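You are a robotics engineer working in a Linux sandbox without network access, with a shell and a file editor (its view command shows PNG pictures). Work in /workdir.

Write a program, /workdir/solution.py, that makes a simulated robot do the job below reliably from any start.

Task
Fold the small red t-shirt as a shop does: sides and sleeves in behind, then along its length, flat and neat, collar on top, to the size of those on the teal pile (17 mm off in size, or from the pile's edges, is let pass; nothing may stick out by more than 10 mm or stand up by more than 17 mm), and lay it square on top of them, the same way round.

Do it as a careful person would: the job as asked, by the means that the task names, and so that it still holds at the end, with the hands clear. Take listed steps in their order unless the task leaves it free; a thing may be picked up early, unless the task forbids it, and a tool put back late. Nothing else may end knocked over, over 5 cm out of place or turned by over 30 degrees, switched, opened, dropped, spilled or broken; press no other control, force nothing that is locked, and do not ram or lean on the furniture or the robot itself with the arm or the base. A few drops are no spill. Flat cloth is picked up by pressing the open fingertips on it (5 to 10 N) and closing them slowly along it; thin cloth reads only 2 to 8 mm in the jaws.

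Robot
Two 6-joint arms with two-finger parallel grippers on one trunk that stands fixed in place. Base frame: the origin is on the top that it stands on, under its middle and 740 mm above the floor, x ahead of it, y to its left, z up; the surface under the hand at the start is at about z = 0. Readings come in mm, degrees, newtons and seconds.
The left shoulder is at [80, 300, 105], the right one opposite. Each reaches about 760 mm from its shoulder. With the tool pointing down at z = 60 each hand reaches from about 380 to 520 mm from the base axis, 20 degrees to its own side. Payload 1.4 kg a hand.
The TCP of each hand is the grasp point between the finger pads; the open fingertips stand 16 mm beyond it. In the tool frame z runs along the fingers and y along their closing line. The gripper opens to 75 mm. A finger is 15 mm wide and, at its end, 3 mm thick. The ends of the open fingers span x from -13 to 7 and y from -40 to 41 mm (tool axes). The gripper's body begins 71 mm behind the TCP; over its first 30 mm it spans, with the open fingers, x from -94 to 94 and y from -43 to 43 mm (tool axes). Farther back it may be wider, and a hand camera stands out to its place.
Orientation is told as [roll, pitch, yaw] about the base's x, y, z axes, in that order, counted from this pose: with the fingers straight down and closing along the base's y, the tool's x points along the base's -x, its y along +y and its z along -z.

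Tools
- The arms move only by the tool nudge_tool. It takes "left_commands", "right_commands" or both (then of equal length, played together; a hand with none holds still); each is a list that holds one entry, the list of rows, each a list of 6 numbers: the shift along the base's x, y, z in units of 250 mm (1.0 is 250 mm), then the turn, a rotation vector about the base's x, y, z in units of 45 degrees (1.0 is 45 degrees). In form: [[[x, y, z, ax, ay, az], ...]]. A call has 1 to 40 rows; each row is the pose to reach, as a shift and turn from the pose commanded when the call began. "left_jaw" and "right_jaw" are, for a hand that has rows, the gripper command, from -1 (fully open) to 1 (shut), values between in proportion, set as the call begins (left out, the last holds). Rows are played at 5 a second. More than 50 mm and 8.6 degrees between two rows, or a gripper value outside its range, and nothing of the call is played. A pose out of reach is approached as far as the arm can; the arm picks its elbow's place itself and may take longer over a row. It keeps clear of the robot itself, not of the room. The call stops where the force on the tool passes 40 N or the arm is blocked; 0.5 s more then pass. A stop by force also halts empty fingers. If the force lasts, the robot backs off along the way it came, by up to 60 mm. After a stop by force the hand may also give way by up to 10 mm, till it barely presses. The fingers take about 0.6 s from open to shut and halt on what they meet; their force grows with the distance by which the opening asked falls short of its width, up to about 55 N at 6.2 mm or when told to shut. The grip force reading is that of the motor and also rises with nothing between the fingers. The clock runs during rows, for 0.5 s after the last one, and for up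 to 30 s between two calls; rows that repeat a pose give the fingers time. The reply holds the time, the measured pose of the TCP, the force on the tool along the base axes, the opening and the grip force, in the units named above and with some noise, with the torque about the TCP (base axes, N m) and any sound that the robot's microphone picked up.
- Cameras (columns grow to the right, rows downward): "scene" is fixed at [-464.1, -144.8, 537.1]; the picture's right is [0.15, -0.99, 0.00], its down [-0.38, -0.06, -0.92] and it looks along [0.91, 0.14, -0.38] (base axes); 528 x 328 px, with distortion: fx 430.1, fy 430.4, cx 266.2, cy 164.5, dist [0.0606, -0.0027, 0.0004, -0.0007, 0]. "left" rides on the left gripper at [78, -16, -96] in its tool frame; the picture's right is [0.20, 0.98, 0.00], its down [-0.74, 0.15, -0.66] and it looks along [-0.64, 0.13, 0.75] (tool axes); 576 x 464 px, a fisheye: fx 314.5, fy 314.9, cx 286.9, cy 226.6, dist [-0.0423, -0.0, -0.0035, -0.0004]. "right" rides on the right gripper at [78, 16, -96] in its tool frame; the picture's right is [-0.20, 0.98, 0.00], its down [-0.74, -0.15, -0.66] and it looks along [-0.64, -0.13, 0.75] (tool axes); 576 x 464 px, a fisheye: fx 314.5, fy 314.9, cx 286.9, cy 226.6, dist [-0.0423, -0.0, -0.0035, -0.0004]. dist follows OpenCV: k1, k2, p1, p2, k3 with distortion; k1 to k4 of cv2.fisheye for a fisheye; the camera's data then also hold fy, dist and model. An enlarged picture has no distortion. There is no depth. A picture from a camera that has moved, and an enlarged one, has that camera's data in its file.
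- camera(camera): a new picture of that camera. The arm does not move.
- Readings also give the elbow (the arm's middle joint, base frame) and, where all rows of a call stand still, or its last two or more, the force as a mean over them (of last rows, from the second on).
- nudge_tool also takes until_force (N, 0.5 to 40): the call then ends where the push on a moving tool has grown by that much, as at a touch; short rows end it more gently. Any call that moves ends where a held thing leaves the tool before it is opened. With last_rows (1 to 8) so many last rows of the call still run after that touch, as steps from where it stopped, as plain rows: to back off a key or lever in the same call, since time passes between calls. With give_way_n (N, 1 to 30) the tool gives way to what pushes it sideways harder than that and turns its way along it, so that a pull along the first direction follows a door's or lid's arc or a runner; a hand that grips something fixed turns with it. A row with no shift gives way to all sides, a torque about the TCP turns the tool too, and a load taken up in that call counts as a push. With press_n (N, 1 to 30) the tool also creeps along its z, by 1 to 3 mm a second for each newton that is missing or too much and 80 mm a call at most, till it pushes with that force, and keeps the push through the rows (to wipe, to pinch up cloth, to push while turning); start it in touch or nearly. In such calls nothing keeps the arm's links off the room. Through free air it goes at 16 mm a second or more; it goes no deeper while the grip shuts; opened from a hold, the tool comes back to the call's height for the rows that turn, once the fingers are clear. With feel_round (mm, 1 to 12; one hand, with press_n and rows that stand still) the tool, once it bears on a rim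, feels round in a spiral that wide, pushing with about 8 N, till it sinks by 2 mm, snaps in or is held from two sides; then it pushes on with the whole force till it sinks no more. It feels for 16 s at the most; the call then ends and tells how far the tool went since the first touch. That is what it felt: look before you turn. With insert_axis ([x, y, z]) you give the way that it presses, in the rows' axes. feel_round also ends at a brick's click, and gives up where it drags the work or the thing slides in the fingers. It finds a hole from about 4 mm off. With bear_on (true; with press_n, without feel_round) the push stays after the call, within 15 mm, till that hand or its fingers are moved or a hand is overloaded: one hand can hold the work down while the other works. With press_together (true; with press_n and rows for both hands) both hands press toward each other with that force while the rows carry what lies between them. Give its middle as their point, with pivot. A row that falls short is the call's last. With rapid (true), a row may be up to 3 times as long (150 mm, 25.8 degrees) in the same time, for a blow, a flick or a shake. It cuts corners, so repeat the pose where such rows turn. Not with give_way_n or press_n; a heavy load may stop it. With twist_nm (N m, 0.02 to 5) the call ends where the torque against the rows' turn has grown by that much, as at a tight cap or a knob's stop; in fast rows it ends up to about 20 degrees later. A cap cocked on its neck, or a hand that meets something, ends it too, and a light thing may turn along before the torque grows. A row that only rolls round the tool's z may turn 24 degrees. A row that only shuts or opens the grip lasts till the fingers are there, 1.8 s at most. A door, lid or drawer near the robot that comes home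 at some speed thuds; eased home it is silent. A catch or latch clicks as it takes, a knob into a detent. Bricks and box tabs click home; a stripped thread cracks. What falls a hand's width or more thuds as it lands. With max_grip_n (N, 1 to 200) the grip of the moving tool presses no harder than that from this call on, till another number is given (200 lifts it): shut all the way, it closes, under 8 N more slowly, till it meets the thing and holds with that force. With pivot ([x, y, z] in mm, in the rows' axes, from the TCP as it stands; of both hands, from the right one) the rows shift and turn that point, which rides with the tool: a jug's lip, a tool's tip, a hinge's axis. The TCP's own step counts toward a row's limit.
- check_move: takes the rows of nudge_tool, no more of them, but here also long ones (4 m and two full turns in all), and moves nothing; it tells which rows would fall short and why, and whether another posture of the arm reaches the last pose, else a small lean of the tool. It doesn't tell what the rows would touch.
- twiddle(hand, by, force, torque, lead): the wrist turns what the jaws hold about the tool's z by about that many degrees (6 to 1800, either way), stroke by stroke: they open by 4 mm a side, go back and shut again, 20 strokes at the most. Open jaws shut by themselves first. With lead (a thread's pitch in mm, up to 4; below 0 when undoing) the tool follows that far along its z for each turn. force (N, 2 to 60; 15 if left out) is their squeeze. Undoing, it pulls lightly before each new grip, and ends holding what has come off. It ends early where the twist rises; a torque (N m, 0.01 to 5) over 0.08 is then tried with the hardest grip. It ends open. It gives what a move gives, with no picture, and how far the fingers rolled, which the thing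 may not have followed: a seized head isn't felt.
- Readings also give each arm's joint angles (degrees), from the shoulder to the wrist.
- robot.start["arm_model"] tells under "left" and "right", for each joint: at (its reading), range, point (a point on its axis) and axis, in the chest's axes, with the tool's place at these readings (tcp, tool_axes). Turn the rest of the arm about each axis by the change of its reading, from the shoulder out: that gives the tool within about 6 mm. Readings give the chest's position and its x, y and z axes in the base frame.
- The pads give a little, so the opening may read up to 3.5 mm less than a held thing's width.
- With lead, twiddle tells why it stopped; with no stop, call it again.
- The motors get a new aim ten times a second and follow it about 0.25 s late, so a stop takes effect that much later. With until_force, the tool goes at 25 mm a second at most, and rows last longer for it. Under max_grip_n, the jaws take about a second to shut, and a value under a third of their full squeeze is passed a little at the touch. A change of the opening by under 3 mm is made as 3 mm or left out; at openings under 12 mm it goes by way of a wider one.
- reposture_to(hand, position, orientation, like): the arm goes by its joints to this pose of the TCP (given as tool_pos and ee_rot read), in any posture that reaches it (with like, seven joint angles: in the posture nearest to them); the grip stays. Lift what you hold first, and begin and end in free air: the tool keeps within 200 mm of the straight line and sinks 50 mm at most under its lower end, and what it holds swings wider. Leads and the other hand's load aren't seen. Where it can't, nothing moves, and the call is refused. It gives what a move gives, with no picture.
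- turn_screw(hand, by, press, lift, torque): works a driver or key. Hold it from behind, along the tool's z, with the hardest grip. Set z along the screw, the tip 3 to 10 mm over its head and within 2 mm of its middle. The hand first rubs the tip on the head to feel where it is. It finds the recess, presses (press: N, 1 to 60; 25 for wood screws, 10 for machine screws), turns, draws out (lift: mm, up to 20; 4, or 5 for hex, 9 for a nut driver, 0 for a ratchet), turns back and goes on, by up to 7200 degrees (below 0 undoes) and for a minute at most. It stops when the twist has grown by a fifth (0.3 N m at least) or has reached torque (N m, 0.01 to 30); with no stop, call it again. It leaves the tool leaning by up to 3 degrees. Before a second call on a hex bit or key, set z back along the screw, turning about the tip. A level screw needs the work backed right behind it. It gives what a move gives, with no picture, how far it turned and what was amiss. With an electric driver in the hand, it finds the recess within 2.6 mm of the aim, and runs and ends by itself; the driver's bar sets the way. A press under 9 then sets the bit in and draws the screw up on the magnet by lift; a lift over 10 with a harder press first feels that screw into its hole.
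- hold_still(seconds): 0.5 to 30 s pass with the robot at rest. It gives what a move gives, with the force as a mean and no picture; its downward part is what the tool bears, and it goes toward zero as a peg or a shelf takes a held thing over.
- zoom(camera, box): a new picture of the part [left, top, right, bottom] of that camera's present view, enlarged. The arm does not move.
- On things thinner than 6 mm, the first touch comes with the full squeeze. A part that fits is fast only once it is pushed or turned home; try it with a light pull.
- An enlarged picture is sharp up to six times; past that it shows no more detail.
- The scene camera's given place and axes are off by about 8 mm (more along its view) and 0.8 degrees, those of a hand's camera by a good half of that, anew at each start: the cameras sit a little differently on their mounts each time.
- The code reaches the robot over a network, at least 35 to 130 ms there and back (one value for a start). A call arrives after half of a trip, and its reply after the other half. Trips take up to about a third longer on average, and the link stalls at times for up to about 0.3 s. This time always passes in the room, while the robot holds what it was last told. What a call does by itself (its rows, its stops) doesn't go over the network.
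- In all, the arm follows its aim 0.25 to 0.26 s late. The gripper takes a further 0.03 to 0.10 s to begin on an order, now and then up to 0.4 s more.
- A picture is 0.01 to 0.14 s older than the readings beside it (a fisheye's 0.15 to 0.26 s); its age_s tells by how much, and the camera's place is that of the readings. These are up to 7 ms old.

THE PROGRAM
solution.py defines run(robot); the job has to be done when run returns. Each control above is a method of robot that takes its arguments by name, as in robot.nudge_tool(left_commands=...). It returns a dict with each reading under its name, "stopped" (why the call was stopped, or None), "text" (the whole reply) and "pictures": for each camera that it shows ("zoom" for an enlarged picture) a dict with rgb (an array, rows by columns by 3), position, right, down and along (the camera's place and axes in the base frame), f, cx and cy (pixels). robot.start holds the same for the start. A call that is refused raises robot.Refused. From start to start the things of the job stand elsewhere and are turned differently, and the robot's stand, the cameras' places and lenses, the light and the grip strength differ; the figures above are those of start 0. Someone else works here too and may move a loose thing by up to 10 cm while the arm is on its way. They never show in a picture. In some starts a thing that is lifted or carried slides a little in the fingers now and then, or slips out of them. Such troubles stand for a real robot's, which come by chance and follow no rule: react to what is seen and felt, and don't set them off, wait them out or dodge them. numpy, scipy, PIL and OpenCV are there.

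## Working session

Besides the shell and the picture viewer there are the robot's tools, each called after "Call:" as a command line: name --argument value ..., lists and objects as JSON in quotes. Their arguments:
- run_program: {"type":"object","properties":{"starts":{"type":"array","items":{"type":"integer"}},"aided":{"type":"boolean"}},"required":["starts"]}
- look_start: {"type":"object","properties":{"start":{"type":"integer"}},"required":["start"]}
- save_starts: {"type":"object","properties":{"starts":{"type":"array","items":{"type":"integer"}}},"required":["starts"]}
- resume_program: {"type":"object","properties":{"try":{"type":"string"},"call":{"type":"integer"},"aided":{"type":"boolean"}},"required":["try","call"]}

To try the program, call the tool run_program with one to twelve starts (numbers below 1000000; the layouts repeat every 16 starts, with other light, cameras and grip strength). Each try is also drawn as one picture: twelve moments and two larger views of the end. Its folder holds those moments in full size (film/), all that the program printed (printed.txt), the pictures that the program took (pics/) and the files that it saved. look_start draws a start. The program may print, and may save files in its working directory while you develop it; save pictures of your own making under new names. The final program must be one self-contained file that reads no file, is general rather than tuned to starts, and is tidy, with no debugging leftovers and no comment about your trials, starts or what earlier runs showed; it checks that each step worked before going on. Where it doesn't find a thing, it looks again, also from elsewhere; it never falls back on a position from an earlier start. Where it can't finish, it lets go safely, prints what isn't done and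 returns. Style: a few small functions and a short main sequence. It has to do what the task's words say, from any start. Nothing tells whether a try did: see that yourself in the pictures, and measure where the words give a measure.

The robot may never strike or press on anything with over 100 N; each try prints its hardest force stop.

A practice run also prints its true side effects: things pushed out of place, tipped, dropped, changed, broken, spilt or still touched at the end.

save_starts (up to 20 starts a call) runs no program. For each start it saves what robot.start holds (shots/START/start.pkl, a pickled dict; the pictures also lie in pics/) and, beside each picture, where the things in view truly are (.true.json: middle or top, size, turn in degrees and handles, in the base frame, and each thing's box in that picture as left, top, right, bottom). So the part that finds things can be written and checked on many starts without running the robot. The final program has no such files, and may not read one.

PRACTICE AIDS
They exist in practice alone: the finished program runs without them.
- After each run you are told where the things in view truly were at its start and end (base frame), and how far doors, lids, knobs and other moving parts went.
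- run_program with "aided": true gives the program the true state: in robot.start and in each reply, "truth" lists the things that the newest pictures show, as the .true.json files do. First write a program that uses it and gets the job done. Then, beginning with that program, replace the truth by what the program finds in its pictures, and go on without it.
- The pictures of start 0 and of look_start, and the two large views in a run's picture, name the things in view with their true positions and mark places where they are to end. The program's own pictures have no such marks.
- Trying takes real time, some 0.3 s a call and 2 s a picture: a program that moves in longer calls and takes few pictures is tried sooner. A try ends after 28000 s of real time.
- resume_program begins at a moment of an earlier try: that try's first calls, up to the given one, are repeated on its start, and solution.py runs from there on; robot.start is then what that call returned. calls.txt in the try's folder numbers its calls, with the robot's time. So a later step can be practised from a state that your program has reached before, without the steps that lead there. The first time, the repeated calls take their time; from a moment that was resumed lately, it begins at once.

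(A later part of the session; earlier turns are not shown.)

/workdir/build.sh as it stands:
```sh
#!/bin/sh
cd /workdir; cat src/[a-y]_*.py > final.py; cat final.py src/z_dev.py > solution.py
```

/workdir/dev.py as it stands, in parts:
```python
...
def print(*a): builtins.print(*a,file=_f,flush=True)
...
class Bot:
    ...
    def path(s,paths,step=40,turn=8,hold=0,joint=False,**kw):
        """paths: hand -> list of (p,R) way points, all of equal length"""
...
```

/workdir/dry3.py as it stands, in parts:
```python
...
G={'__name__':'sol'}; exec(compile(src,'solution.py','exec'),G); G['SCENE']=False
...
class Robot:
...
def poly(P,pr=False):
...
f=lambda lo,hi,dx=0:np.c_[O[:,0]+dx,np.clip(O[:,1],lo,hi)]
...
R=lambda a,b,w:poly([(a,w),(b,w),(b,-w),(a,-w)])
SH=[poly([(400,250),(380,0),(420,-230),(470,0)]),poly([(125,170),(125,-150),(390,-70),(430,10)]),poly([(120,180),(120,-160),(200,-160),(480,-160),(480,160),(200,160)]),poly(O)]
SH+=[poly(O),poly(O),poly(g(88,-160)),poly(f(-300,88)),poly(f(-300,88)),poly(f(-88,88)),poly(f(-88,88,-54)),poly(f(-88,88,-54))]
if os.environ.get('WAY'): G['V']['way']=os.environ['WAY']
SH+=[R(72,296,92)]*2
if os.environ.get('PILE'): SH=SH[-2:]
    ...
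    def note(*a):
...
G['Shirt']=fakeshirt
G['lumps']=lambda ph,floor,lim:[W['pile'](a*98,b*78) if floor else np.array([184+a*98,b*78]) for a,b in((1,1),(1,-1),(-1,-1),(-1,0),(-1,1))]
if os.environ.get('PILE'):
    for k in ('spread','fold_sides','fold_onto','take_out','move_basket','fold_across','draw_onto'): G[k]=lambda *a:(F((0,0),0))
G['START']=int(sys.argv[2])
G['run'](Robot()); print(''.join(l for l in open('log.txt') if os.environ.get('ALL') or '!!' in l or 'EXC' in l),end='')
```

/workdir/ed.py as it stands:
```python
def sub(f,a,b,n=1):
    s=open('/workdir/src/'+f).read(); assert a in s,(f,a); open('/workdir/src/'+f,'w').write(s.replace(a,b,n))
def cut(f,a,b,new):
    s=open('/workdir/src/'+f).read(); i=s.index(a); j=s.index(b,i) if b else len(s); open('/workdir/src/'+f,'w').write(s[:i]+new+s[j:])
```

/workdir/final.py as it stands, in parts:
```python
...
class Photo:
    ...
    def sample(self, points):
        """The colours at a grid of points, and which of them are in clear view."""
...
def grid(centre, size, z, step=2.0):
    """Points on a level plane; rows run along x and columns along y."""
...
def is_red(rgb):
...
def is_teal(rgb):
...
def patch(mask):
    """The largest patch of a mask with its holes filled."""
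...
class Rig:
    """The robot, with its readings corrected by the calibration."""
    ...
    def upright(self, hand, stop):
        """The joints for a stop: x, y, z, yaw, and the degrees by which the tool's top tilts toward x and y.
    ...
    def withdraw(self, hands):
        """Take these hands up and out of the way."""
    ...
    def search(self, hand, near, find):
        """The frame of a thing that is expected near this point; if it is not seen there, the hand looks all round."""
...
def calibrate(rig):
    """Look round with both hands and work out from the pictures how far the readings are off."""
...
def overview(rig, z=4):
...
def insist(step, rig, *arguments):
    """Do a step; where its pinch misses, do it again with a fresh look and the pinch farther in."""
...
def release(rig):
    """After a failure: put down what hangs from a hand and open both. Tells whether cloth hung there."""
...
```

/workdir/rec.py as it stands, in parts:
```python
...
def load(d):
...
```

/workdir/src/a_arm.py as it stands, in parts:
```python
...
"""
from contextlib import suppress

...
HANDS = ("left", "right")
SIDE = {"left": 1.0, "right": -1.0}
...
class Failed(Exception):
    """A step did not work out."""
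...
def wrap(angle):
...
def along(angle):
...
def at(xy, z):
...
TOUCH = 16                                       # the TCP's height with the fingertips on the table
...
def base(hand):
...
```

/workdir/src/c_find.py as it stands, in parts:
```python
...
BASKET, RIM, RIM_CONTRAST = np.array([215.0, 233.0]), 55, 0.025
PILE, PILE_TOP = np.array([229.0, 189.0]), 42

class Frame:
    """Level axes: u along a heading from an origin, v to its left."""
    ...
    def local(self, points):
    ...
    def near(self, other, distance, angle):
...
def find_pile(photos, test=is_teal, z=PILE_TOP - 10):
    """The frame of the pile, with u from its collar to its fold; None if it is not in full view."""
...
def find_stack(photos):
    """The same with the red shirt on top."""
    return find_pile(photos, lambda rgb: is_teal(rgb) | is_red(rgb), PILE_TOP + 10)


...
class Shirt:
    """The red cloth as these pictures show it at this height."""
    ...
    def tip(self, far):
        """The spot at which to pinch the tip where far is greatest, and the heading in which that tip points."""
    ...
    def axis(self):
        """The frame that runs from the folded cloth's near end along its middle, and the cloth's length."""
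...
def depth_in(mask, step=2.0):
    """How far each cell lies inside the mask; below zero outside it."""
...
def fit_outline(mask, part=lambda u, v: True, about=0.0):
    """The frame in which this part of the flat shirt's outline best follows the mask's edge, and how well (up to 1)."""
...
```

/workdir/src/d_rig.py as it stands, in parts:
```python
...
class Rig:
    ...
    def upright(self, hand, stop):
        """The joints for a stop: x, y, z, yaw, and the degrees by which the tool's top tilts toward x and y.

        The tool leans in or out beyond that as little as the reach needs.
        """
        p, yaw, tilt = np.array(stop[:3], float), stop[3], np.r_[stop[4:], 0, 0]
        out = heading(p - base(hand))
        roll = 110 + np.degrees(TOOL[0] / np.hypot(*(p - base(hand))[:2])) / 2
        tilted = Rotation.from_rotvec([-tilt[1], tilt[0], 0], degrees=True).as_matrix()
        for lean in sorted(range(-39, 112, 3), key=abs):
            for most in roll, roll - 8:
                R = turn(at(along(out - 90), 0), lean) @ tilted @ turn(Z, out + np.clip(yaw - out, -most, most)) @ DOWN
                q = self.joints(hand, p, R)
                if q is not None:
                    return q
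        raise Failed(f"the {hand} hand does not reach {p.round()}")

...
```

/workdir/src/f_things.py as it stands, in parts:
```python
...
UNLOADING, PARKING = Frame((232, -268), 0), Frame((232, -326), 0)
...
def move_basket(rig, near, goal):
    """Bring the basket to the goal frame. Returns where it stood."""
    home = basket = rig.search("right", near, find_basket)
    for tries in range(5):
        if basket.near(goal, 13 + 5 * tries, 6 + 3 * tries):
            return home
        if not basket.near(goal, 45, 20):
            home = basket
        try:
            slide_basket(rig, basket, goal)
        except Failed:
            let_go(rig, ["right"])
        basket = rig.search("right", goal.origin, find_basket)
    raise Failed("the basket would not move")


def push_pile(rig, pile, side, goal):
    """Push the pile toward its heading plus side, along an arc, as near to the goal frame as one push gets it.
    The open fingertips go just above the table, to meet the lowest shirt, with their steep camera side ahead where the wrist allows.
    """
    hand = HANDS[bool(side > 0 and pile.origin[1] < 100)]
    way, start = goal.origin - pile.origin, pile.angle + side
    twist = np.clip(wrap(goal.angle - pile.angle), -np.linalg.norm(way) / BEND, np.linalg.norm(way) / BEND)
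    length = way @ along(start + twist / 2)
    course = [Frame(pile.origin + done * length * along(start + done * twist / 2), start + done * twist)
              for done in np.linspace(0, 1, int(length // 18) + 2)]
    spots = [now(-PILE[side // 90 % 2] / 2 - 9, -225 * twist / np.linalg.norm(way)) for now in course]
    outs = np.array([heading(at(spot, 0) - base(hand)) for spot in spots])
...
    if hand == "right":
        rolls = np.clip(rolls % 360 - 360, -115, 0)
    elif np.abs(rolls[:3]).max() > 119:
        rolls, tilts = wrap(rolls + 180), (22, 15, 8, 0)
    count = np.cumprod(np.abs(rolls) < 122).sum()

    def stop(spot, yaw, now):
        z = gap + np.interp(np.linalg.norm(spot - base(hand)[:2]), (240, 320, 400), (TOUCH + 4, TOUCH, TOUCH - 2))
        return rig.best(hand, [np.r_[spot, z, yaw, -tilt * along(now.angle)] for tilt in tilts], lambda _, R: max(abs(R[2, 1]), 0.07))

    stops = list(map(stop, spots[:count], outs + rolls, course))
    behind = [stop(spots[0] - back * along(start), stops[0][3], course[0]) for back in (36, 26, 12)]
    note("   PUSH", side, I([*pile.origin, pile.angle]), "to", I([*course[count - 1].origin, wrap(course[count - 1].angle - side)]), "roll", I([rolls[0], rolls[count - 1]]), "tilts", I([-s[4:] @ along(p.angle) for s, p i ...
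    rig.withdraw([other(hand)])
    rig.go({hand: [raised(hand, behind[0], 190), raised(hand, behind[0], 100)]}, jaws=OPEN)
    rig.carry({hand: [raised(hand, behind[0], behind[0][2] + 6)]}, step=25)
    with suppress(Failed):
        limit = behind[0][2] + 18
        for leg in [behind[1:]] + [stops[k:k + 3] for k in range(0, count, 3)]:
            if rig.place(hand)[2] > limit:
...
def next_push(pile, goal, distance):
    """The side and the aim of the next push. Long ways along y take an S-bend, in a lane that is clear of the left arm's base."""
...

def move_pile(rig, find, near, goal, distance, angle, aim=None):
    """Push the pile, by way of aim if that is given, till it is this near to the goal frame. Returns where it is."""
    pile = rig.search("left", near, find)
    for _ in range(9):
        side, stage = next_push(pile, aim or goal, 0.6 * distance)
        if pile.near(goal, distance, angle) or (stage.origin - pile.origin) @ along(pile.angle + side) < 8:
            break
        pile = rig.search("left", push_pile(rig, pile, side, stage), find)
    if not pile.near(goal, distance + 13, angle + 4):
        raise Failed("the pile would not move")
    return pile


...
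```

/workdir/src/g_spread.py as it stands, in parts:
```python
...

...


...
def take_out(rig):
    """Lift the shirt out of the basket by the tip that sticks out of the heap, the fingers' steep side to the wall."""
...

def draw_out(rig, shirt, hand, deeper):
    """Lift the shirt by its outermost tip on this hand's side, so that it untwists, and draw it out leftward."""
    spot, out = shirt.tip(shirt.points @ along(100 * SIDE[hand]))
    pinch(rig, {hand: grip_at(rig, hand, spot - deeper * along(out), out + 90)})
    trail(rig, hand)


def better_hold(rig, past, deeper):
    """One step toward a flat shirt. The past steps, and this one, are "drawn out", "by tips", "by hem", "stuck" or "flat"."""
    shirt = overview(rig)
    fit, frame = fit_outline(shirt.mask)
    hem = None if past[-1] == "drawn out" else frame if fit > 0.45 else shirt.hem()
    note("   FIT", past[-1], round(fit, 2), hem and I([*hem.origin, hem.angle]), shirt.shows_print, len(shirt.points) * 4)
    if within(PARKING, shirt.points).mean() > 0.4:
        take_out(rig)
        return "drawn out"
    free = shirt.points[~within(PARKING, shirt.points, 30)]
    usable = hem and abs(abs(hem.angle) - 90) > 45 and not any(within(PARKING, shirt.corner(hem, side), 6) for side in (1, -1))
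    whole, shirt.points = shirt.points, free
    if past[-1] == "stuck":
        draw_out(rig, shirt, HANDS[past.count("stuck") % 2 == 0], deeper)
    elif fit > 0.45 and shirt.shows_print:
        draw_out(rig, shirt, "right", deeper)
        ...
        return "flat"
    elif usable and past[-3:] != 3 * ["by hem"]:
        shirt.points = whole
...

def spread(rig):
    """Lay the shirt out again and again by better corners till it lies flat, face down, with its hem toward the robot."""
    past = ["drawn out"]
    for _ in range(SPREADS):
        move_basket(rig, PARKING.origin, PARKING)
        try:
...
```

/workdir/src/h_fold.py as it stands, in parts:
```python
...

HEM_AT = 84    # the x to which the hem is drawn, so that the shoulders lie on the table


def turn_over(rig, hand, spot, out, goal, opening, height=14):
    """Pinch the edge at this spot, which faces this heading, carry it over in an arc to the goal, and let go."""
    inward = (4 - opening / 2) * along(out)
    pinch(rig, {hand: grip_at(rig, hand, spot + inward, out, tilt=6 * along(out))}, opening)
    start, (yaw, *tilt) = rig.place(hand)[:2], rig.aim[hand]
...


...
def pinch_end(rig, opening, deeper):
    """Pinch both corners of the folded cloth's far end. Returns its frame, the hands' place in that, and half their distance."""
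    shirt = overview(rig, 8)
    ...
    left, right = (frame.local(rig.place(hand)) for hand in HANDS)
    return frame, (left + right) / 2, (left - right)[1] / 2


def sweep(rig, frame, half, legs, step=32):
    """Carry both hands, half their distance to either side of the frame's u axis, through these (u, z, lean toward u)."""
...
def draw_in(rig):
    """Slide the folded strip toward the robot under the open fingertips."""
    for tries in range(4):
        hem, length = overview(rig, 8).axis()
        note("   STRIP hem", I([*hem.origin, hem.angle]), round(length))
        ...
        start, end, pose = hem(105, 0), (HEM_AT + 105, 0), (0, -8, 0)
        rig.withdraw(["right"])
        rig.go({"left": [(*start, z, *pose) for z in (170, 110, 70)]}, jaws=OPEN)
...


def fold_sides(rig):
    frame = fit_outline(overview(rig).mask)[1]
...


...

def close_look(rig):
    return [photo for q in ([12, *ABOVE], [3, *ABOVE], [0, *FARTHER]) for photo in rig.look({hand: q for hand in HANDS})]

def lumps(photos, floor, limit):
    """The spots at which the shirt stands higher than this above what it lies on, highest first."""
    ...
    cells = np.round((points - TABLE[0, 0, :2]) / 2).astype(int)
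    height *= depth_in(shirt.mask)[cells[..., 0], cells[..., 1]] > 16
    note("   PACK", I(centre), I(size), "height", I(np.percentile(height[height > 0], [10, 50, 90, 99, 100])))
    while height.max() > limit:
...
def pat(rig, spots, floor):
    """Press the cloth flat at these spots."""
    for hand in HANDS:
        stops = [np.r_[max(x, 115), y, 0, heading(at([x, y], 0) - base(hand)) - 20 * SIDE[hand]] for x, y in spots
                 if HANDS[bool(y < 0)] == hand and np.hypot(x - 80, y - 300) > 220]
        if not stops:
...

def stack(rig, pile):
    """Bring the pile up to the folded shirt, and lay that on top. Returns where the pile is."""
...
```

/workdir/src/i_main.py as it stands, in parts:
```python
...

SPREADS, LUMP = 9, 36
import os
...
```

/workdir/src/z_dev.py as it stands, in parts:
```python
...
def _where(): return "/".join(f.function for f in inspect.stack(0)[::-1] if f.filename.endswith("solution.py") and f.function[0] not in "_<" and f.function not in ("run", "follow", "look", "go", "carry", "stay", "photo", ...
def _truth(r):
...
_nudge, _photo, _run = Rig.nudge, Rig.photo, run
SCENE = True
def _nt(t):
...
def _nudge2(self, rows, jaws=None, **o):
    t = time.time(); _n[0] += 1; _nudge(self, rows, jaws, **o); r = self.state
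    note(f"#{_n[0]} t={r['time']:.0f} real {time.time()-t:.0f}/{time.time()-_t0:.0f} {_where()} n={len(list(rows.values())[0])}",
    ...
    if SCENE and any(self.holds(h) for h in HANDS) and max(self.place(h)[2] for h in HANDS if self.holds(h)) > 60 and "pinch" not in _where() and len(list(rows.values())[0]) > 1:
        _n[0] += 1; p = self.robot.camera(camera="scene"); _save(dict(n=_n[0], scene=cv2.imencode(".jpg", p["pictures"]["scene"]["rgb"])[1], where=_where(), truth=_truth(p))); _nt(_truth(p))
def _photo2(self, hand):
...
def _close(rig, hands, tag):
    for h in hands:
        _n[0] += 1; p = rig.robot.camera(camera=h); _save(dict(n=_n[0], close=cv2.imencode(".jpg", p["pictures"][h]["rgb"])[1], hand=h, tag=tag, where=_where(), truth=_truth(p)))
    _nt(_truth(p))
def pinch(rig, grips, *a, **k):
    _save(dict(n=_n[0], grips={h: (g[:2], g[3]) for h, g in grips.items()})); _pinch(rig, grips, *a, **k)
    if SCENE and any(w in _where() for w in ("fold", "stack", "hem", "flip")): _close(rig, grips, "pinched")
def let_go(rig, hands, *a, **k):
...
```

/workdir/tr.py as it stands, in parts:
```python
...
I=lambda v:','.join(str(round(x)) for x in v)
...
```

View /workdir/v/a.png

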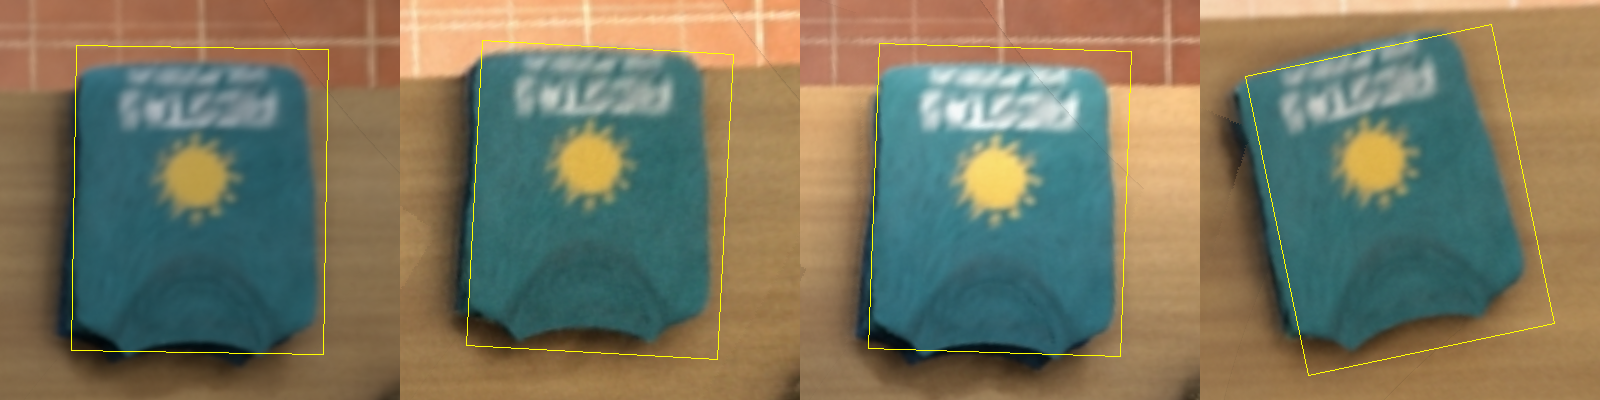

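```bash
cd /workdir && mv src/y_exp.py old/y_exp_resume.py
cat > /tmp/e2.py <<'EOF'
from ed import *
sub('c_find.py','PILE, PILE_TOP = np.array([229.0, 189.0]), 42','PILE, PILE_TOP = np.array([223.0, 185.0]), 42')
sub('c_find.py','''    """The same with the red shirt on top."""
    return find_pile(photos, lambda rgb: is_teal(rgb) | is_red(rgb), PILE_TOP + 10)
''','''    """The same where the red shirt may lie on top."""
    return find_pile(photos, lambda rgb: is_teal(rgb) | is_red(rgb), PILE_TOP + 10) or find_pile(photos)


def dragged(photos, pile):
    """How far the pile's top shirt lies ahead of this frame, by its fold as the hands see it while they hold the red one."""
    points, shifts = grid(pile(PILE[0] / 2, 0), (150, 240), PILE_TOP - 10), []
    for photo in photos:
        u, v = pile.local(points[patch(is_teal(photo.sample(points)[0]))]).T
        u = u[np.abs(SIDE[photo.hand] * v - 65) < 15]
        if len(u) > 20:
            shifts.append(u.max() + 3 - PILE[0] / 2)
    note("   PILE dragged", I(shifts))
    return np.clip(np.mean(shifts), 0, 45) if shifts else 0
''')
sub('f_things.py','-PILE[side // 90 % 2] / 2 - 9,','-PILE[side // 90 % 2] / 2 - 5,')
sub('f_things.py','for back in (36, 26, 12)]','for back in (46, 32, 16)]')
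sub('f_things.py','''    rolls, tilts, gap = wrap(np.array([now.angle for now in course]) + 180 - outs), (0, 7, -7, 14, -14), 6''','''    rolls, tilts = wrap(np.array([now.angle for now in course]) + 180 - outs), (0, 7, -7, 14, -14)''')
sub('f_things.py','''z = gap + np.interp(np.linalg.norm(spot - base(hand)[:2]), (240, 320, 400), (TOUCH + 4, TOUCH, TOUCH - 2))''','''z = TOUCH + np.interp(np.linalg.norm(spot - base(hand)[:2]), (240, 320, 400), (10, 6, 4))''')
cut('f_things.py','def move_pile','', '''def move_pile(rig, find, pile, goal, distance, angle, aim=None):
    """Push the pile, toward aim if that is given, till it is this near to the goal frame. Returns where it is."""
    for _ in range(10):
        side, stage = next_push(pile, aim or goal, 0.6 * distance)
        if pile.near(goal, distance, angle) or (stage.origin - pile.origin) @ along(pile.angle + side) < 8:
            break
        pile = rig.search("left", push_pile(rig, pile, side, stage), find)
    if not pile.near(goal, distance + 13, angle + 4):
        raise Failed("the pile would not move")
    return pile


def clear_pile(rig):
    """Push the pile to the left if it is in the way of the spread shirt. Returns where it stood and where it is."""
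    pile = rig.search("left", (290, 500), find_pile)
    if pile.origin[1] > 420:
        return pile, pile
    return pile, rig.search("left", push_pile(rig, pile, 90, Frame(pile(0, 465 - pile.origin[1]), 0)), find_pile)


def return_pile(rig, home):
    """Square the pile up from its far end and push it back to where it stood, turned a little the way that suits the wrist."""
    pile = rig.search("left", (440, 0), find_stack)
    if pile.origin[1] < 100:
        pile = rig.search("left", push_pile(rig, pile, *next_push(pile, home, 0)), find_stack)
        pile = rig.search("left", push_pile(rig, pile, 180, Frame(pile(-45, 0), pile.angle)), find_stack)
    move_pile(rig, find_stack, pile, home, 25, 21, Frame(home.origin, home.angle + np.clip(20 - home.angle, -12, 14)))
''')
sub('g_spread.py','''def draw_out(rig, shirt, hand, deeper):
    """Lift the shirt by its outermost tip on this hand's side, so that it untwists, and draw it out leftward."""
    spot, out = shirt.tip(shirt.points @ along(100 * SIDE[hand]))''','''def draw_out(rig, shirt, hand, deeper, bearing=100):
    """Lift the shirt by its outermost tip on this hand's side, so that it untwists, and draw it out leftward."""
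    spot, out = shirt.tip(shirt.points @ along(bearing * SIDE[hand]))''')
sub('g_spread.py','''The past steps, and this one, are "drawn out", "by tips", "by hem", "stuck" or "flat"."""''','''The past steps, and this one, are "folded", "drawn out", "by tips", "by hem", "stuck" or "flat"."""''')
sub('g_spread.py','''    if past[-1] == "stuck":
''','''    if past[-1] == "folded":
        draw_out(rig, shirt, "left", deeper, 50)
    elif past[-1] == "stuck":
''')
sub('g_spread.py','''def spread(rig):''','''def spread(rig, state):''')
sub('g_spread.py','''    past = ["drawn out"]
''','''    past = [state]
''')
sub('g_spread.py','NEAR = 150    # the shirt is laid out up to this x','NEAR = 150    # the shirt is laid out up to this x\nSPREADS = 12')
cut('h_fold.py','HEM_AT = 84','\n\n\ndef turn_over','HEM_AT = 76    # the x to which the hem is drawn, so that the shoulders lie on the table')
sub('h_fold.py','Returns its frame, the hands\' place in that, and half their distance."""','Returns its frame and length, the hands\' place in that, and half their distance."""')
sub('h_fold.py','return frame, (left + right) / 2, (left - right)[1] / 2','return frame, length, (left + right) / 2, (left - right)[1] / 2')
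cut('h_fold.py','    for tries in range(4):\n        hem, length','        rig.withdraw(["right"])','''    for tries in range(5):
        hem, length = overview(rig, 8).axis()
        note("   STRIP hem", I([*hem.origin, hem.angle]), round(length))
        if hem.origin[0] + length < 524 + 4 * tries:
            return
        start, end, pose = hem(105, 0), (HEM_AT + 105 - 16, 0), (0, -8, 0)
''')
cut('h_fold.py','def fold_sides','def close_look','''def check_size(photos, z, size, slack):
    """Fail unless the folded cloth is about this long and wide, and fills its outline."""
    shirt = Shirt(photos, z)
    found = np.ptp(shirt.axis()[0].local(shirt.points), axis=0)
    note("   PACK size", I(found), round(4 * len(shirt.points) / found.prod(), 2))
    if np.any(np.abs(found - size) > slack) or 4 * len(shirt.points) < 0.75 * found.prod():
        raise Failed(f"the folded shirt measures {found[0]:.0f} by {found[1]:.0f} mm")


def fold_sides(rig):
    frame = fit_outline(overview(rig).mask)[1]
    for side in 1, -1:
        insist(fold_corner, rig, frame, side)
        insist(fold_sleeve, rig, frame, side)
    check_size(close_look(rig), 12, (430, 192), (35, 30))
    draw_in(rig)


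# ---------------------------------------------------------------- onto the pile

def fold_across(rig, deeper):
    """Lift the strip by its shoulders and turn its upper part over the lower one, toward the robot."""
    strip, _, (start, _), half = pinch_end(rig, 40, deeper)
    start = max(start, 510 - strip.origin[0])
    end, arc = start - 2 * (PILE[0] - 20), V["arc"]
    for legs in ([(start, TOUCH + 20, 0), (start - 8, 70, 0), (start - 45, 135, -5)], [(start - 110, arc + 10, -10)], [(start - 220, arc, -10)],
                 [(end + 64, 95, -8)], [(end, 56, -2)], [(end, 46, -2)]):
        sweep(rig, strip, half + 8, legs)
    let_go(rig, HANDS, 28, np.array([-6, 0, 35]))


def draw_onto(rig, pile, deeper):
    """Take the folded shirt by its fold and draw it up onto the pile, which stands just beyond and may be dragged along a little."""
    pack, length, (start, aside), half = pinch_end(rig, V["wad"], deeper)
    lane, end, lift = Frame(pile(0, aside), pile.angle), start - length / 2 - 7, PILE_TOP + V["lift"]
    sweep(rig, pack, half + 6, [(start - 5, 60, 0), (start, lift, 0)], 25)
    for legs in [(-80, lift, 0), (0, lift, 0)], [(end - 22, PILE_TOP + 48, 0)]:
        sweep(rig, lane, half + 6, legs, 22)
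    for z in 36, 30, 30:
        sweep(rig, lane, half + 6, [(end + dragged([rig.photo(hand) for hand in HANDS], pile), PILE_TOP + z, 0)], 22)
    let_go(rig, HANDS, 30, at(8 * along(pile.angle), 34))


''')
sub('h_fold.py','''    height *= depth_in(shirt.mask)[cells[..., 0], cells[..., 1]] > 16
''','''    height = cv2.morphologyEx(height * (depth_in(shirt.mask)[cells[..., 0], cells[..., 1]] > 16), cv2.MORPH_OPEN, np.ones((5, 5)))
''')
sub('h_fold.py','''for x, y in spots
                 if HANDS[bool(y < 0)] == hand and np.hypot(x - 80, y - 300) > 220]''','''
                 for x, y in spots if HANDS[bool(y < 0)] == hand and x < 495]''')
cut('h_fold.py','def stack','','''def flatten(rig, floor, limit, rounds):
    """Pat down what stands higher than the limit."""
    for _ in range(rounds):
        spots = lumps(close_look(rig), floor, limit)
        if not spots:
            return
        pat(rig, spots[:5], floor)


def stack(rig, pile):
    """Bring the pile up to the folded shirt, and lay that on top."""
    pack, length = overview(rig, 18).axis()
    goal = Frame(pack(length + 36 + PILE[0] / 2, 0), pack.angle)
    note("   GOAL", I([*goal.origin, goal.angle]))
    if goal.origin[0] > 475:
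        raise Failed("the folded shirt leaves no room for the pile")
    move_pile(rig, find_pile, pile, goal, 20, 6)
    pile = find_pile(close_look(rig))
    if not pile:
        raise Failed("the pile is not in view")
    insist(draw_onto, rig, pile)
    flatten(rig, PILE_TOP, 32, 2)
    check_size(close_look(rig), PILE_TOP + 14, PILE, 17)
''')
cut('i_main.py','SPREADS, LUMP','','''FOLDS = 2
import os
_k = int(os.getcwd().split("start")[-1]) if "start" in os.getcwd() else 0
_du, _chest = ((8, 176), (24, 168), (16, 168))[_k % 3]
V = {"arc": (115, 140)[_k // 2 % 2], "hem": 180, "chest": _chest, "second": (14, 24)[_k // 4 % 2], "lift": (45, 62)[_k % 2], "wad": 36,
     1: dict(hem_u=60, hem_du=0, u=285, du=_du, open=28), -1: dict(hem_u=60, hem_du=0, u=300, du=_du, open=28)}


def fold(rig):
    """Spread the shirt and fold it on the table; where that does not come out neat, begin again."""
    state = "drawn out"
    for attempt in range(FOLDS):
        try:
            spread(rig, state)
            fold_sides(rig)
            flatten(rig, 0, 30, 1)
            insist(fold_across, rig)
            check_size(close_look(rig), 20, (223, 198), (30, 28))
            return flatten(rig, 0, 34, 2)
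        except Failed as failure:
            note("   FAILED FOLD", failure)
            print("Folding failed:", failure)
            state = "drawn out" if release(rig) else "folded"
    raise Failed("it would not fold neatly")


@contextmanager
def reported(rig, undone):
    """Where the enclosed steps fail, let go safely and say what is not done."""
    try:
        yield
    except Failed as failure:
        note("   FAILED JOB", undone, failure)
        print(f"{undone}: {failure}")
        release(rig)


def run(robot):
    rig, basket_home, pile_home = Rig(robot), None, None
    with reported(rig, "The shirt does not lie neatly folded on the pile"):
        calibrate(rig)
        basket_home = move_basket(rig, (330, -170), UNLOADING)
        pile_home, cleared = clear_pile(rig)
        take_out(rig)
        fold(rig)
        pile = rig.search("left", cleared.origin, find_pile)
        if not pile.near(cleared, 30, 15):    # someone has given it a new place
            pile_home = pile
        stack(rig, pile)
    if pile_home:
        with reported(rig, "The pile is not back in its place"):
            return_pile(rig, pile_home)
    if basket_home:
        with reported(rig, "The basket is not back in its place"):
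            move_basket(rig, PARKING.origin, basket_home)
    with suppress(Failed):
        rig.withdraw(HANDS)
''')
sub('a_arm.py','from contextlib import suppress','from contextlib import contextmanager, suppress')
sub('z_dev.py','''    t = time.time(); _n[0] += 1; _nudge''','''    if time.time() - _t0 > CAP: raise TimeoutError
    t = time.time(); _n[0] += 1; _nudge''')
sub('z_dev.py','SCENE = True','SCENE = True; CAP = 7200')
sub('z_dev.py','where=_where(), truth=_truth(p))); _nt(_truth(p))','where=_where(), truth=p.get("truth"))); _nt(_truth(p))')
sub('z_dev.py','tag=tag, where=_where(), truth=_truth(p)))','tag=tag, where=_where(), truth=p.get("truth")))')
sub('z_dev.py','''any(w in _where() for w in ("fold", "stack", "hem", "flip"))''','''any(w in _where() for w in ("fold_", "stack", "hem"))''',2)
EOF
PYTHONPATH=. python3 /tmp/e2.py && ./build.sh && python3 - <<'EOF'
s=open('/workdir/dry3.py').read()
s=s.replace("poly(f(-88,88,-54)),poly(f(-88,88,-54))]","poly(f(-88,88,-60)),poly(f(-88,88,-60))]")
s=s.replace("G['START']=","G['check_size']=lambda *a:None; G['dragged']=lambda *a:20\nG['START']=")
s=s.replace("SH+=[R(72,296,92)]*2","SH+=[R(60,284,95)]*2").replace("'!!' in l or 'EXC' in l","'!!' in l or 'EXC' in l or 'FAILED' in l")
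s=s.replace("np.array([184+a*98,b*78])","np.array([172+a*96,b*78])")
open('/workdir/dry3.py','w').write(s)
EOF
for l in 0 1 3 6; do python3 dry3.py 8 $l | grep -v '!!low' | cut -c1-120 | tail -8; echo; done
```

```text
  !! -90 373,351,27 to 416,234,14 roll 90,98 tilts 0,0 side 1
  !! -90 416,234,14 to 431,109,0 roll 98,103 tilts 0,0 side 1
  !! -90 431,109,0 to 431,-1,0 roll 104,119 tilts 0,0 side 1
  !! 90 431,-1,0 to 409,145,17 roll -115,-115 tilts 0,0,0 side 4
  !! 180 409,145,17 to 366,132,17 roll 32,35 tilts 0 side 4
  !! 90 366,132,17 to 313,350,10 roll -34,-70 tilts 0,0,0,0 side 1
  !! 90 313,350,10 to 289,459,15 roll -71,-89 tilts 0,0 side 1
  !! 90 289,459,15 to 255,566,20 roll -89,-107 tilts 0,0 side 1

  !! -90 409,281,15 to 426,196,7 roll 92,98 tilts 0,0 side 1
  !! -90 426,196,7 to 432,98,0 roll 98,105 tilts 0,0 side 1
  !! -90 432,98,0 to 432,-1,0 roll 106,119 tilts 0,0 side 1
  !! 90 432,-1,0 to 410,145,17 roll -115,-115 tilts 0,0,0 side 4
  !! 180 410,145,17 to 367,132,17 roll 32,35 tilts 0 side 4
  !! 90 367,132,17 to 345,247,5 roll -32,-56 tilts 0,0 side 1
  !! 90 345,247,5 to 343,365,-3 roll -56,-86 tilts 0,0 side 1
  !! 180 343,365,-3 to 289,373,-14 roll -5,-14 tilts 0,0 side 0

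  !! -90 393,280,23 to 421,197,14 roll 99,104 tilts 0,0 side 1
  !! -90 421,197,14 to 432,99,-1 roll 104,103 tilts 0,0 side 1
  !! -90 432,99,-1 to 431,-1,0 roll 105,119 tilts 0,0 side 1
  !! 90 431,-1,0 to 409,145,17 roll -115,-115 tilts 0,0,0 side 4
  !! 180 409,145,17 to 366,132,17 roll 32,35 tilts 0 side 4
  !! 90 366,132,17 to 360,293,-13 roll -30,-82 tilts 0,0,0 side 1
  !! 90 360,293,-13 to 373,373,-6 roll -83,-91 tilts 0,0 side 1
  !! 90 373,373,-6 to 376,454,2 roll -91,-98 tilts 0,0 side 1

  !! -90 415,366,7 to 427,238,4 roll 72,88 tilts 0,0,0 side 1
  !! -90 427,238,4 to 432,109,0 roll 88,104 tilts 0,0,0 side 1
  !! -90 432,109,0 to 432,-1,0 roll 104,119 tilts 0,0 side 1
  !! 90 432,-1,0 to 410,145,17 roll -115,-115 tilts 0,0,0 side 4
  !! 180 410,145,17 to 367,132,17 roll 32,35 tilts 0 side 4
  !! 90 367,132,17 to 370,374,-18 roll -31,-106 tilts 0,0,0,0 side 1
  !! 90 370,374,-18 to 388,494,1 roll -103,-104 tilts 0,0 side 1
  !! 90 388,494,1 to 365,617,20 roll -104,-103 tilts 0,0 side 1
```

```bash
cd /workdir && cat > /tmp/e3.py <<'EOF'
from ed import *
sub('h_fold.py','''    check_size(close_look(rig), 12, (430, 192), (35, 30))
    draw_in(rig)
''','''    draw_in(rig)
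    check_size(close_look(rig), 12, (430, 192), (35, 30))
''')
sub('h_fold.py','if hem.origin[0] + length < 524 + 4 * tries:','if hem.origin[0] < HEM_AT + 11 + 4 * tries:')
EOF
PYTHONPATH=. python3 /tmp/e3.py && ./build.sh && for l in 0 1 2 3 4 5 6 7; do (python3 dry3.py 8 $l & python3 dry3.py 8 $((l+8)); wait) | grep -v '!!low\|tilts' | cut -c1-160; done; cp -r src old/src037
```

```text
   FAILED the right hand does not reach [ 272. -335.  170.]
   FAILED the right hand does not reach [ 272. -335.  170.]
   FAILED the right hand does not reach [ 273. -332.  170.]
   FAILED the right hand does not reach [ 264. -331.  132.]
  !!pole left 37 fold/flatten/pat
  !!pole left 37 fold/flatten/pat
  !!pole left 37 fold/flatten/pat
  !!pole left 37 fold/flatten/pat
  !!pole left 37 fold/flatten/pat
  !!pole left 37 fold/flatten/pat
  !!pole left 37 fold/flatten/pat
  !!pole left 37 fold/flatten/pat
  !!pole left 37 fold/flatten/pat
  !!pole left 37 fold/flatten/pat
  !!pole left 37 fold/flatten/pat
  !!pole left 37 fold/flatten/pat
   FAILED the right hand does not reach [ 272. -335.  170.]
   FAILED the right hand does not reach [ 272. -335.  170.]
   FAILED the right hand does not reach [ 273. -332.  170.]
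   FAILED the right hand does not reach [ 264. -331.  132.]
  !!pole left 37 fold/flatten/pat
  !!pole left 37 fold/flatten/pat
  !!pole left 37 fold/flatten/pat
  !!pole left 37 fold/flatten/pat
  !!pole left 37 fold/flatten/pat
  !!pole left 37 fold/flatten/pat
  !!pole left 37 fold/flatten/pat
  !!pole left 37 fold/flatten/pat
  !!pole left 37 fold/flatten/pat
  !!pole left 37 fold/flatten/pat
  !!pole left 37 fold/flatten/pat
  !!pole left 37 fold/flatten/pat
   FAILED the right hand does not reach [ 272. -335.  170.]
   FAILED the right hand does not reach [ 272. -335.  170.]
   FAILED the right hand does not reach [ 273. -332.  170.]
   FAILED the right hand does not reach [ 264. -331.  132.]
  !!pole left 37 fold/flatten/pat
  !!pole left 37 fold/flatten/pat
  !!pole left 37 fold/flatten/pat
  !!pole left 37 fold/flatten/pat
  !!pole left 37 fold/flatten/pat
  !!pole left 37 fold/flatten/pat
  !!pole left 37 fold/flatten/pat
  !!pole left 37 fold/flatten/pat
  !!pole left 37 fold/flatten/pat
  !!pole left 37 fold/flatten/pat
  !!pole left 37 fold/flatten/pat
  !!pole left 37 fold/flatten/pat
   FAILED the right hand does not reach [ 272. -335.  170.]
   FAILED the right hand does not reach [ 272. -335.  170.]
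   FAILED the right hand does not reach [ 273. -332.  170.]
   FAILED the right hand does not reach [ 264. -331.  132.]
  !!pole left 37 fold/flatten/pat
  !!pole left 37 fold/flatten/pat
  !!pole left 37 fold/flatten/pat
  !!pole left 37 fold/flatten/pat
  !!pole left 37 fold/flatten/pat
  !!pole left 37 fold/flatten/pat
  !!pole left 37 fold/flatten/pat
  !!pole left 37 fold/flatten/pat
  !!pole left 37 fold/flatten/pat
  !!pole left 37 fold/flatten/pat
  !!pole left 37 fold/flatten/pat
  !!pole left 37 fold/flatten/pat
   FAILED the right hand does not reach [ 272. -335.  170.]
   FAILED the right hand does not reach [ 272. -335.  170.]
   FAILED the right hand does not reach [ 273. -332.  170.]
   FAILED the right hand does not reach [ 264. -331.  132.]
  !!pole left 37 fold/flatten/pat
  !!pole left 37 fold/flatten/pat
  !!pole left 37 fold/flatten/pat
  !!pole left 37 fold/flatten/pat
  !!pole left 37 fold/flatten/pat
  !!pole left 37 fold/flatten/pat
  !!pole left 37 fold/flatten/pat
  !!pole left 37 fold/flatten/pat
  !!pole left 37 fold/flatten/pat
  !!pole left 37 fold/flatten/pat
  !!pole left 37 fold/flatten/pat
  !!pole left 37 fold/flatten/pat
   FAILED the right hand does not reach [ 272. -335.  170.]
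   FAILED the right hand does not reach [ 272. -335.  170.]
   FAILED the right hand does not reach [ 273. -332.  170.]
   FAILED the right hand does not reach [ 264. -331.  132.]
  !!pole left 37 fold/flatten/pat
  !!pole left 37 fold/flatten/pat
  !!pole left 37 fold/flatten/pat
  !!pole left 37 fold/flatten/pat
  !!pole left 37 fold/flatten/pat
  !!pole left 37 fold/flatten/pat
  !!pole left 37 fold/flatten/pat
  !!pole left 37 fold/flatten/pat
  !!pole left 37 fold/flatten/pat
  !!pole left 37 fold/flatten/pat
  !!pole left 37 fold/flatten/pat
  !!pole left 37 fold/flatten/pat
   FAILED the right hand does not reach [ 272. -335.  170.]
   FAILED the right hand does not reach [ 272. -335.  170.]
   FAILED the right hand does not reach [ 273. -332.  170.]
   FAILED the right hand does not reach [ 264. -331.  132.]
  !!pole left 37 fold/flatten/pat
  !!pole left 37 fold/flatten/pat
  !!pole left 37 fold/flatten/pat
  !!pole left 37 fold/flatten/pat
  !!pole left 37 fold/flatten/pat
  !!pole left 37 fold/flatten/pat
  !!pole left 37 fold/flatten/pat
  !!pole left 37 fold/flatten/pat
  !!pole left 37 fold/flatten/pat
  !!pole left 37 fold/flatten/pat
  !!pole left 37 fold/flatten/pat
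  !!pole left 37 fold/flatten/pat
   FAILED the right hand does not reach [ 272. -335.  170.]
   FAILED the right hand does not reach [ 272. -335.  170.]
   FAILED the right hand does not reach [ 273. -332.  170.]
   FAILED the right hand does not reach [ 264. -331.  132.]
  !!pole left 37 fold/flatten/pat
  !!pole left 37 fold/flatten/pat
  !!pole left 37 fold/flatten/pat
  !!pole left 37 fold/flatten/pat
  !!pole left 37 fold/flatten/pat
  !!pole left 37 fold/flatten/pat
  !!pole left 37 fold/flatten/pat
  !!pole left 37 fold/flatten/pat
  !!pole left 37 fold/flatten/pat
  !!pole left 37 fold/flatten/pat
  !!pole left 37 fold/flatten/pat
  !!pole left 37 fold/flatten/pat
   FAILED the right hand does not reach [ 272. -335.  170.]
   FAILED the right hand does not reach [ 272. -335.  170.]
   FAILED the right hand does not reach [ 273. -332.  170.]
   FAILED the right hand does not reach [ 264. -331.  132.]
  !!pole left 37 fold/flatten/pat
  !!pole left 37 fold/flatten/pat
  !!pole left 37 fold/flatten/pat
  !!pole left 37 fold/flatten/pat
  !!pole left 37 fold/flatten/pat
  !!pole left 37 fold/flatten/pat
  !!pole left 37 fold/flatten/pat
  !!pole left 37 fold/flatten/pat
  !!pole left 37 fold/flatten/pat
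  !!pole left 37 fold/flatten/pat
  !!pole left 37 fold/flatten/pat
  !!pole left 37 fold/flatten/pat
   FAILED the right hand does not reach [ 272. -335.  170.]
   FAILED the right hand does not reach [ 272. -335.  170.]
   FAILED the right hand does not reach [ 273. -332.  170.]
   FAILED the right hand does not reach [ 264. -331.  132.]
  !!pole left 37 fold/flatten/pat
  !!pole left 37 fold/flatten/pat
  !!pole left 37 fold/flatten/pat
  !!pole left 37 fold/flatten/pat
  !!pole left 37 fold/flatten/pat
  !!pole left 37 fold/flatten/pat
  !!pole left 37 fold/flatten/pat
  !!pole left 37 fold/flatten/pat
  !!pole left 37 fold/flatten/pat
  !!pole left 37 fold/flatten/pat
  !!pole left 37 fold/flatten/pat
  !!pole left 37 fold/flatten/pat
   FAILED the right hand does not reach [ 272. -335.  170.]
   FAILED the right hand does not reach [ 272. -335.  170.]
   FAILED the right hand does not reach [ 273. -332.  170.]
   FAILED the right hand does not reach [ 264. -331.  132.]
  !!pole left 37 fold/flatten/pat
  !!pole left 37 fold/flatten/pat
  !!pole left 37 fold/flatten/pat
  !!pole left 37 fold/flatten/pat
  !!pole left 37 fold/flatten/pat
  !!pole left 37 fold/flatten/pat
  !!pole left 37 fold/flatten/pat
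  !!pole left 37 fold/flatten/pat
  !!pole left 37 fold/flatten/pat
  !!pole left 37 fold/flatten/pat
  !!pole left 37 fold/flatten/pat
  !!pole left 37 fold/flatten/pat
   FAILED the right hand does not reach [ 272. -335.  170.]
   FAILED the right hand does not reach [ 272. -335.  170.]
   FAILED the right hand does not reach [ 273. -332.  170.]
   FAILED the right hand does not reach [ 264. -331.  132.]
  !!pole left 37 fold/flatten/pat
  !!pole left 37 fold/flatten/pat
  !!pole left 37 fold/flatten/pat
  !!pole left 37 fold/flatten/pat
  !!pole left 37 fold/flatten/pat
  !!pole left 37 fold/flatten/pat
  !!pole left 37 fold/flatten/pat
  !!pole left 37 fold/flatten/pat
  !!pole left 37 fold/flatten/pat
  !!pole left 37 fold/flatten/pat
  !!pole left 37 fold/flatten/pat
  !!pole left 37 fold/flatten/pat
   FAILED the right hand does not reach [ 272. -335.  170.]
   FAILED the right hand does not reach [ 272. -335.  170.]
   FAILED the right hand does not reach [ 273. -332.  170.]
   FAILED the right hand does not reach [ 264. -331.  132.]
  !!pole left 37 fold/flatten/pat
  !!pole left 37 fold/flatten/pat
  !!pole left 37 fold/flatten/pat
  !!pole left 37 fold/flatten/pat
  !!pole left 37 fold/flatten/pat
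  !!pole left 37 fold/flatten/pat
  !!pole left 37 fold/flatten/pat
  !!pole left 37 fold/flatten/pat
  !!pole left 37 fold/flatten/pat
  !!pole left 37 fold/flatten/pat
  !!pole left 37 fold/flatten/pat
  !!pole left 37 fold/flatten/pat
   FAILED the right hand does not reach [ 272. -335.  170.]
   FAILED the right hand does not reach [ 272. -335.  170.]
   FAILED the right hand does not reach [ 273. -332.  170.]
   FAILED the right hand does not reach [ 264. -331.  132.]
  !!pole left 37 fold/flatten/pat
  !!pole left 37 fold/flatten/pat
  !!pole left 37 fold/flatten/pat
  !!pole left 37 fold/flatten/pat
  !!pole left 37 fold/flatten/pat
  !!pole left 37 fold/flatten/pat
  !!pole left 37 fold/flatten/pat
  !!pole left 37 fold/flatten/pat
  !!pole left 37 fold/flatten/pat
  !!pole left 37 fold/flatten/pat
  !!pole left 37 fold/flatten/pat
  !!pole left 37 fold/flatten/pat
   FAILED the right hand does not reach [ 272. -335.  170.]
   FAILED the right hand does not reach [ 272. -335.  170.]
   FAILED the right hand does not reach [ 273. -332.  170.]
   FAILED the right hand does not reach [ 264. -331.  132.]
  !!pole left 37 fold/flatten/pat
  !!pole left 37 fold/flatten/pat
  !!pole left 37 fold/flatten/pat
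  !!pole left 37 fold/flatten/pat
  !!pole left 37 fold/flatten/pat
  !!pole left 37 fold/flatten/pat
  !!pole left 37 fold/flatten/pat
  !!pole left 37 fold/flatten/pat
  !!pole left 37 fold/flatten/pat
  !!pole left 37 fold/flatten/pat
  !!pole left 37 fold/flatten/pat
  !!pole left 37 fold/flatten/pat
   FAILED the right hand does not reach [ 272. -335.  170.]
   FAILED the right hand does not reach [ 272. -335.  170.]
   FAILED the right hand does not reach [ 273. -332.  170.]
   FAILED the right hand does not reach [ 264. -331.  132.]
  !!pole left 37 fold/flatten/pat
  !!pole left 37 fold/flatten/pat
  !!pole left 37 fold/flatten/pat
  !!pole left 37 fold/flatten/pat
  !!pole left 37 fold/flatten/pat
  !!pole left 37 fold/flatten/pat
  !!pole left 37 fold/flatten/pat
  !!pole left 37 fold/flatten/pat
  !!pole left 37 fold/flatten/pat
  !!pole left 37 fold/flatten/pat
  !!pole left 37 fold/flatten/pat
  !!pole left 37 fold/flatten/pat
```

```bash
cd /workdir && cat > /tmp/t.py <<'EOF'
import sys; sys.path.insert(0,'/workdir')
from rec import *
class Rb: start={}
rig=G['Rig'](Rb); al=G['along']
for e in (8,3):
  rig.errors=pickle.load(open(f'v/E{e}.pkl','rb'))
  for out in (-125,-105,-85,-65,-45):
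    row=[]
    for z in (170,115,70,16):
        ok=[]
        for r in range(175,300,10):
            try: rig.upright('right',np.r_[60+r,-335,z,G['wrap'](out+180),22*al(out)]); ok.append(r)
            except G['Failed']: pass
        row.append(ok[:1])
    print(e,out,row)
EOF
python3 /tmp/t.py; grep -h 'take_out/pinch/pinch n=2' runs/035_*/log.txt | cut -d'|' -f2 | cut -c1-30
```

```text
8 -125 [[175], [175], [175], [175]]
8 -105 [[175], [175], [175], [175]]
8 -85 [[225], [215], [205], [185]]
8 -65 [[245], [275], [265], [245]]
8 -45 [[175], [175], [175], [175]]
3 -125 [[175], [175], [175], [175]]
3 -105 [[175], [175], [175], [175]]
3 -85 [[195], [175], [175], [175]]
3 -65 [[215], [185], [175], [175]]
3 -45 [[175], [175], [175], [175]]
 r 240,-350,70 0,-23,74 F3,0,1
 r 237,-358,32 0,-23,74 F1,3,4
 r 250,-346,72 4,-21,74 F3,-1,
 r 244,-350,32 4,-21,74 F0,1,2
 r 244,-346,72 -3,-23,81 F3,-4
 r 241,-352,31 -3,-23,81 F0,2,
 r 245,-331,69 4,-22,80 F3,1,1
 r 245,-340,33 5,-22,81 F0,1,3
 r 242,-343,72 -2,-23,77 F2,1,
 r 237,-347,32 -3,-23,77 F-1,2
 r 246,-348,71 4,-25,80 F2,-2,
 r 238,-352,33 4,-24,81 F1,1,2
 r 246,-346,68 -6,-20,78 F2,0,
 r 243,-350,32 -6,-20,78 F0,1,
 r 241,-338,72 -1,-24,75 F1,1,
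 r 240,-346,34 -2,-23,75 F0,0,
 r 243,-336,71 1,-20,76 F2,0,1
 r 241,-348,33 0,-19,76 F0,0,3
 r 244,-333,72 -7,-20,85 F4,0,
 r 241,-344,32 -7,-20,85 F0,2,
 r 242,-343,71 -1,-20,81 F2,0,
 r 238,-349,32 -1,-20,81 F1,1,
```

```bash
cd /workdir && cat > /tmp/e3.py <<'EOF'
from ed import *
sub('d_rig.py','for most in roll, roll - 8:','for most in roll, roll - 8, roll - 18:')
sub('h_fold.py','max(x, 115)','max(x, 122)')
EOF
PYTHONPATH=. python3 /tmp/e3.py && ./build.sh && python3 /tmp/t.py | cut -c1-50 | sed -n 3,4p; (python3 dry3.py 8 1 & python3 dry3.py 3 6; wait) | grep -v '!!low\|tilts' | cut -c1-160 | sort | uniq -c; rm -r old/src037; cp -r src old/src037
```

```text
8 -85 [[175], [175], [175], [175]]
8 -65 [[175], [175], [175], [175]]
      1   !!gap 35 fold/insist/fold_across/pinch_end/pinch/pinch 491,72,77 491,-76,75
```

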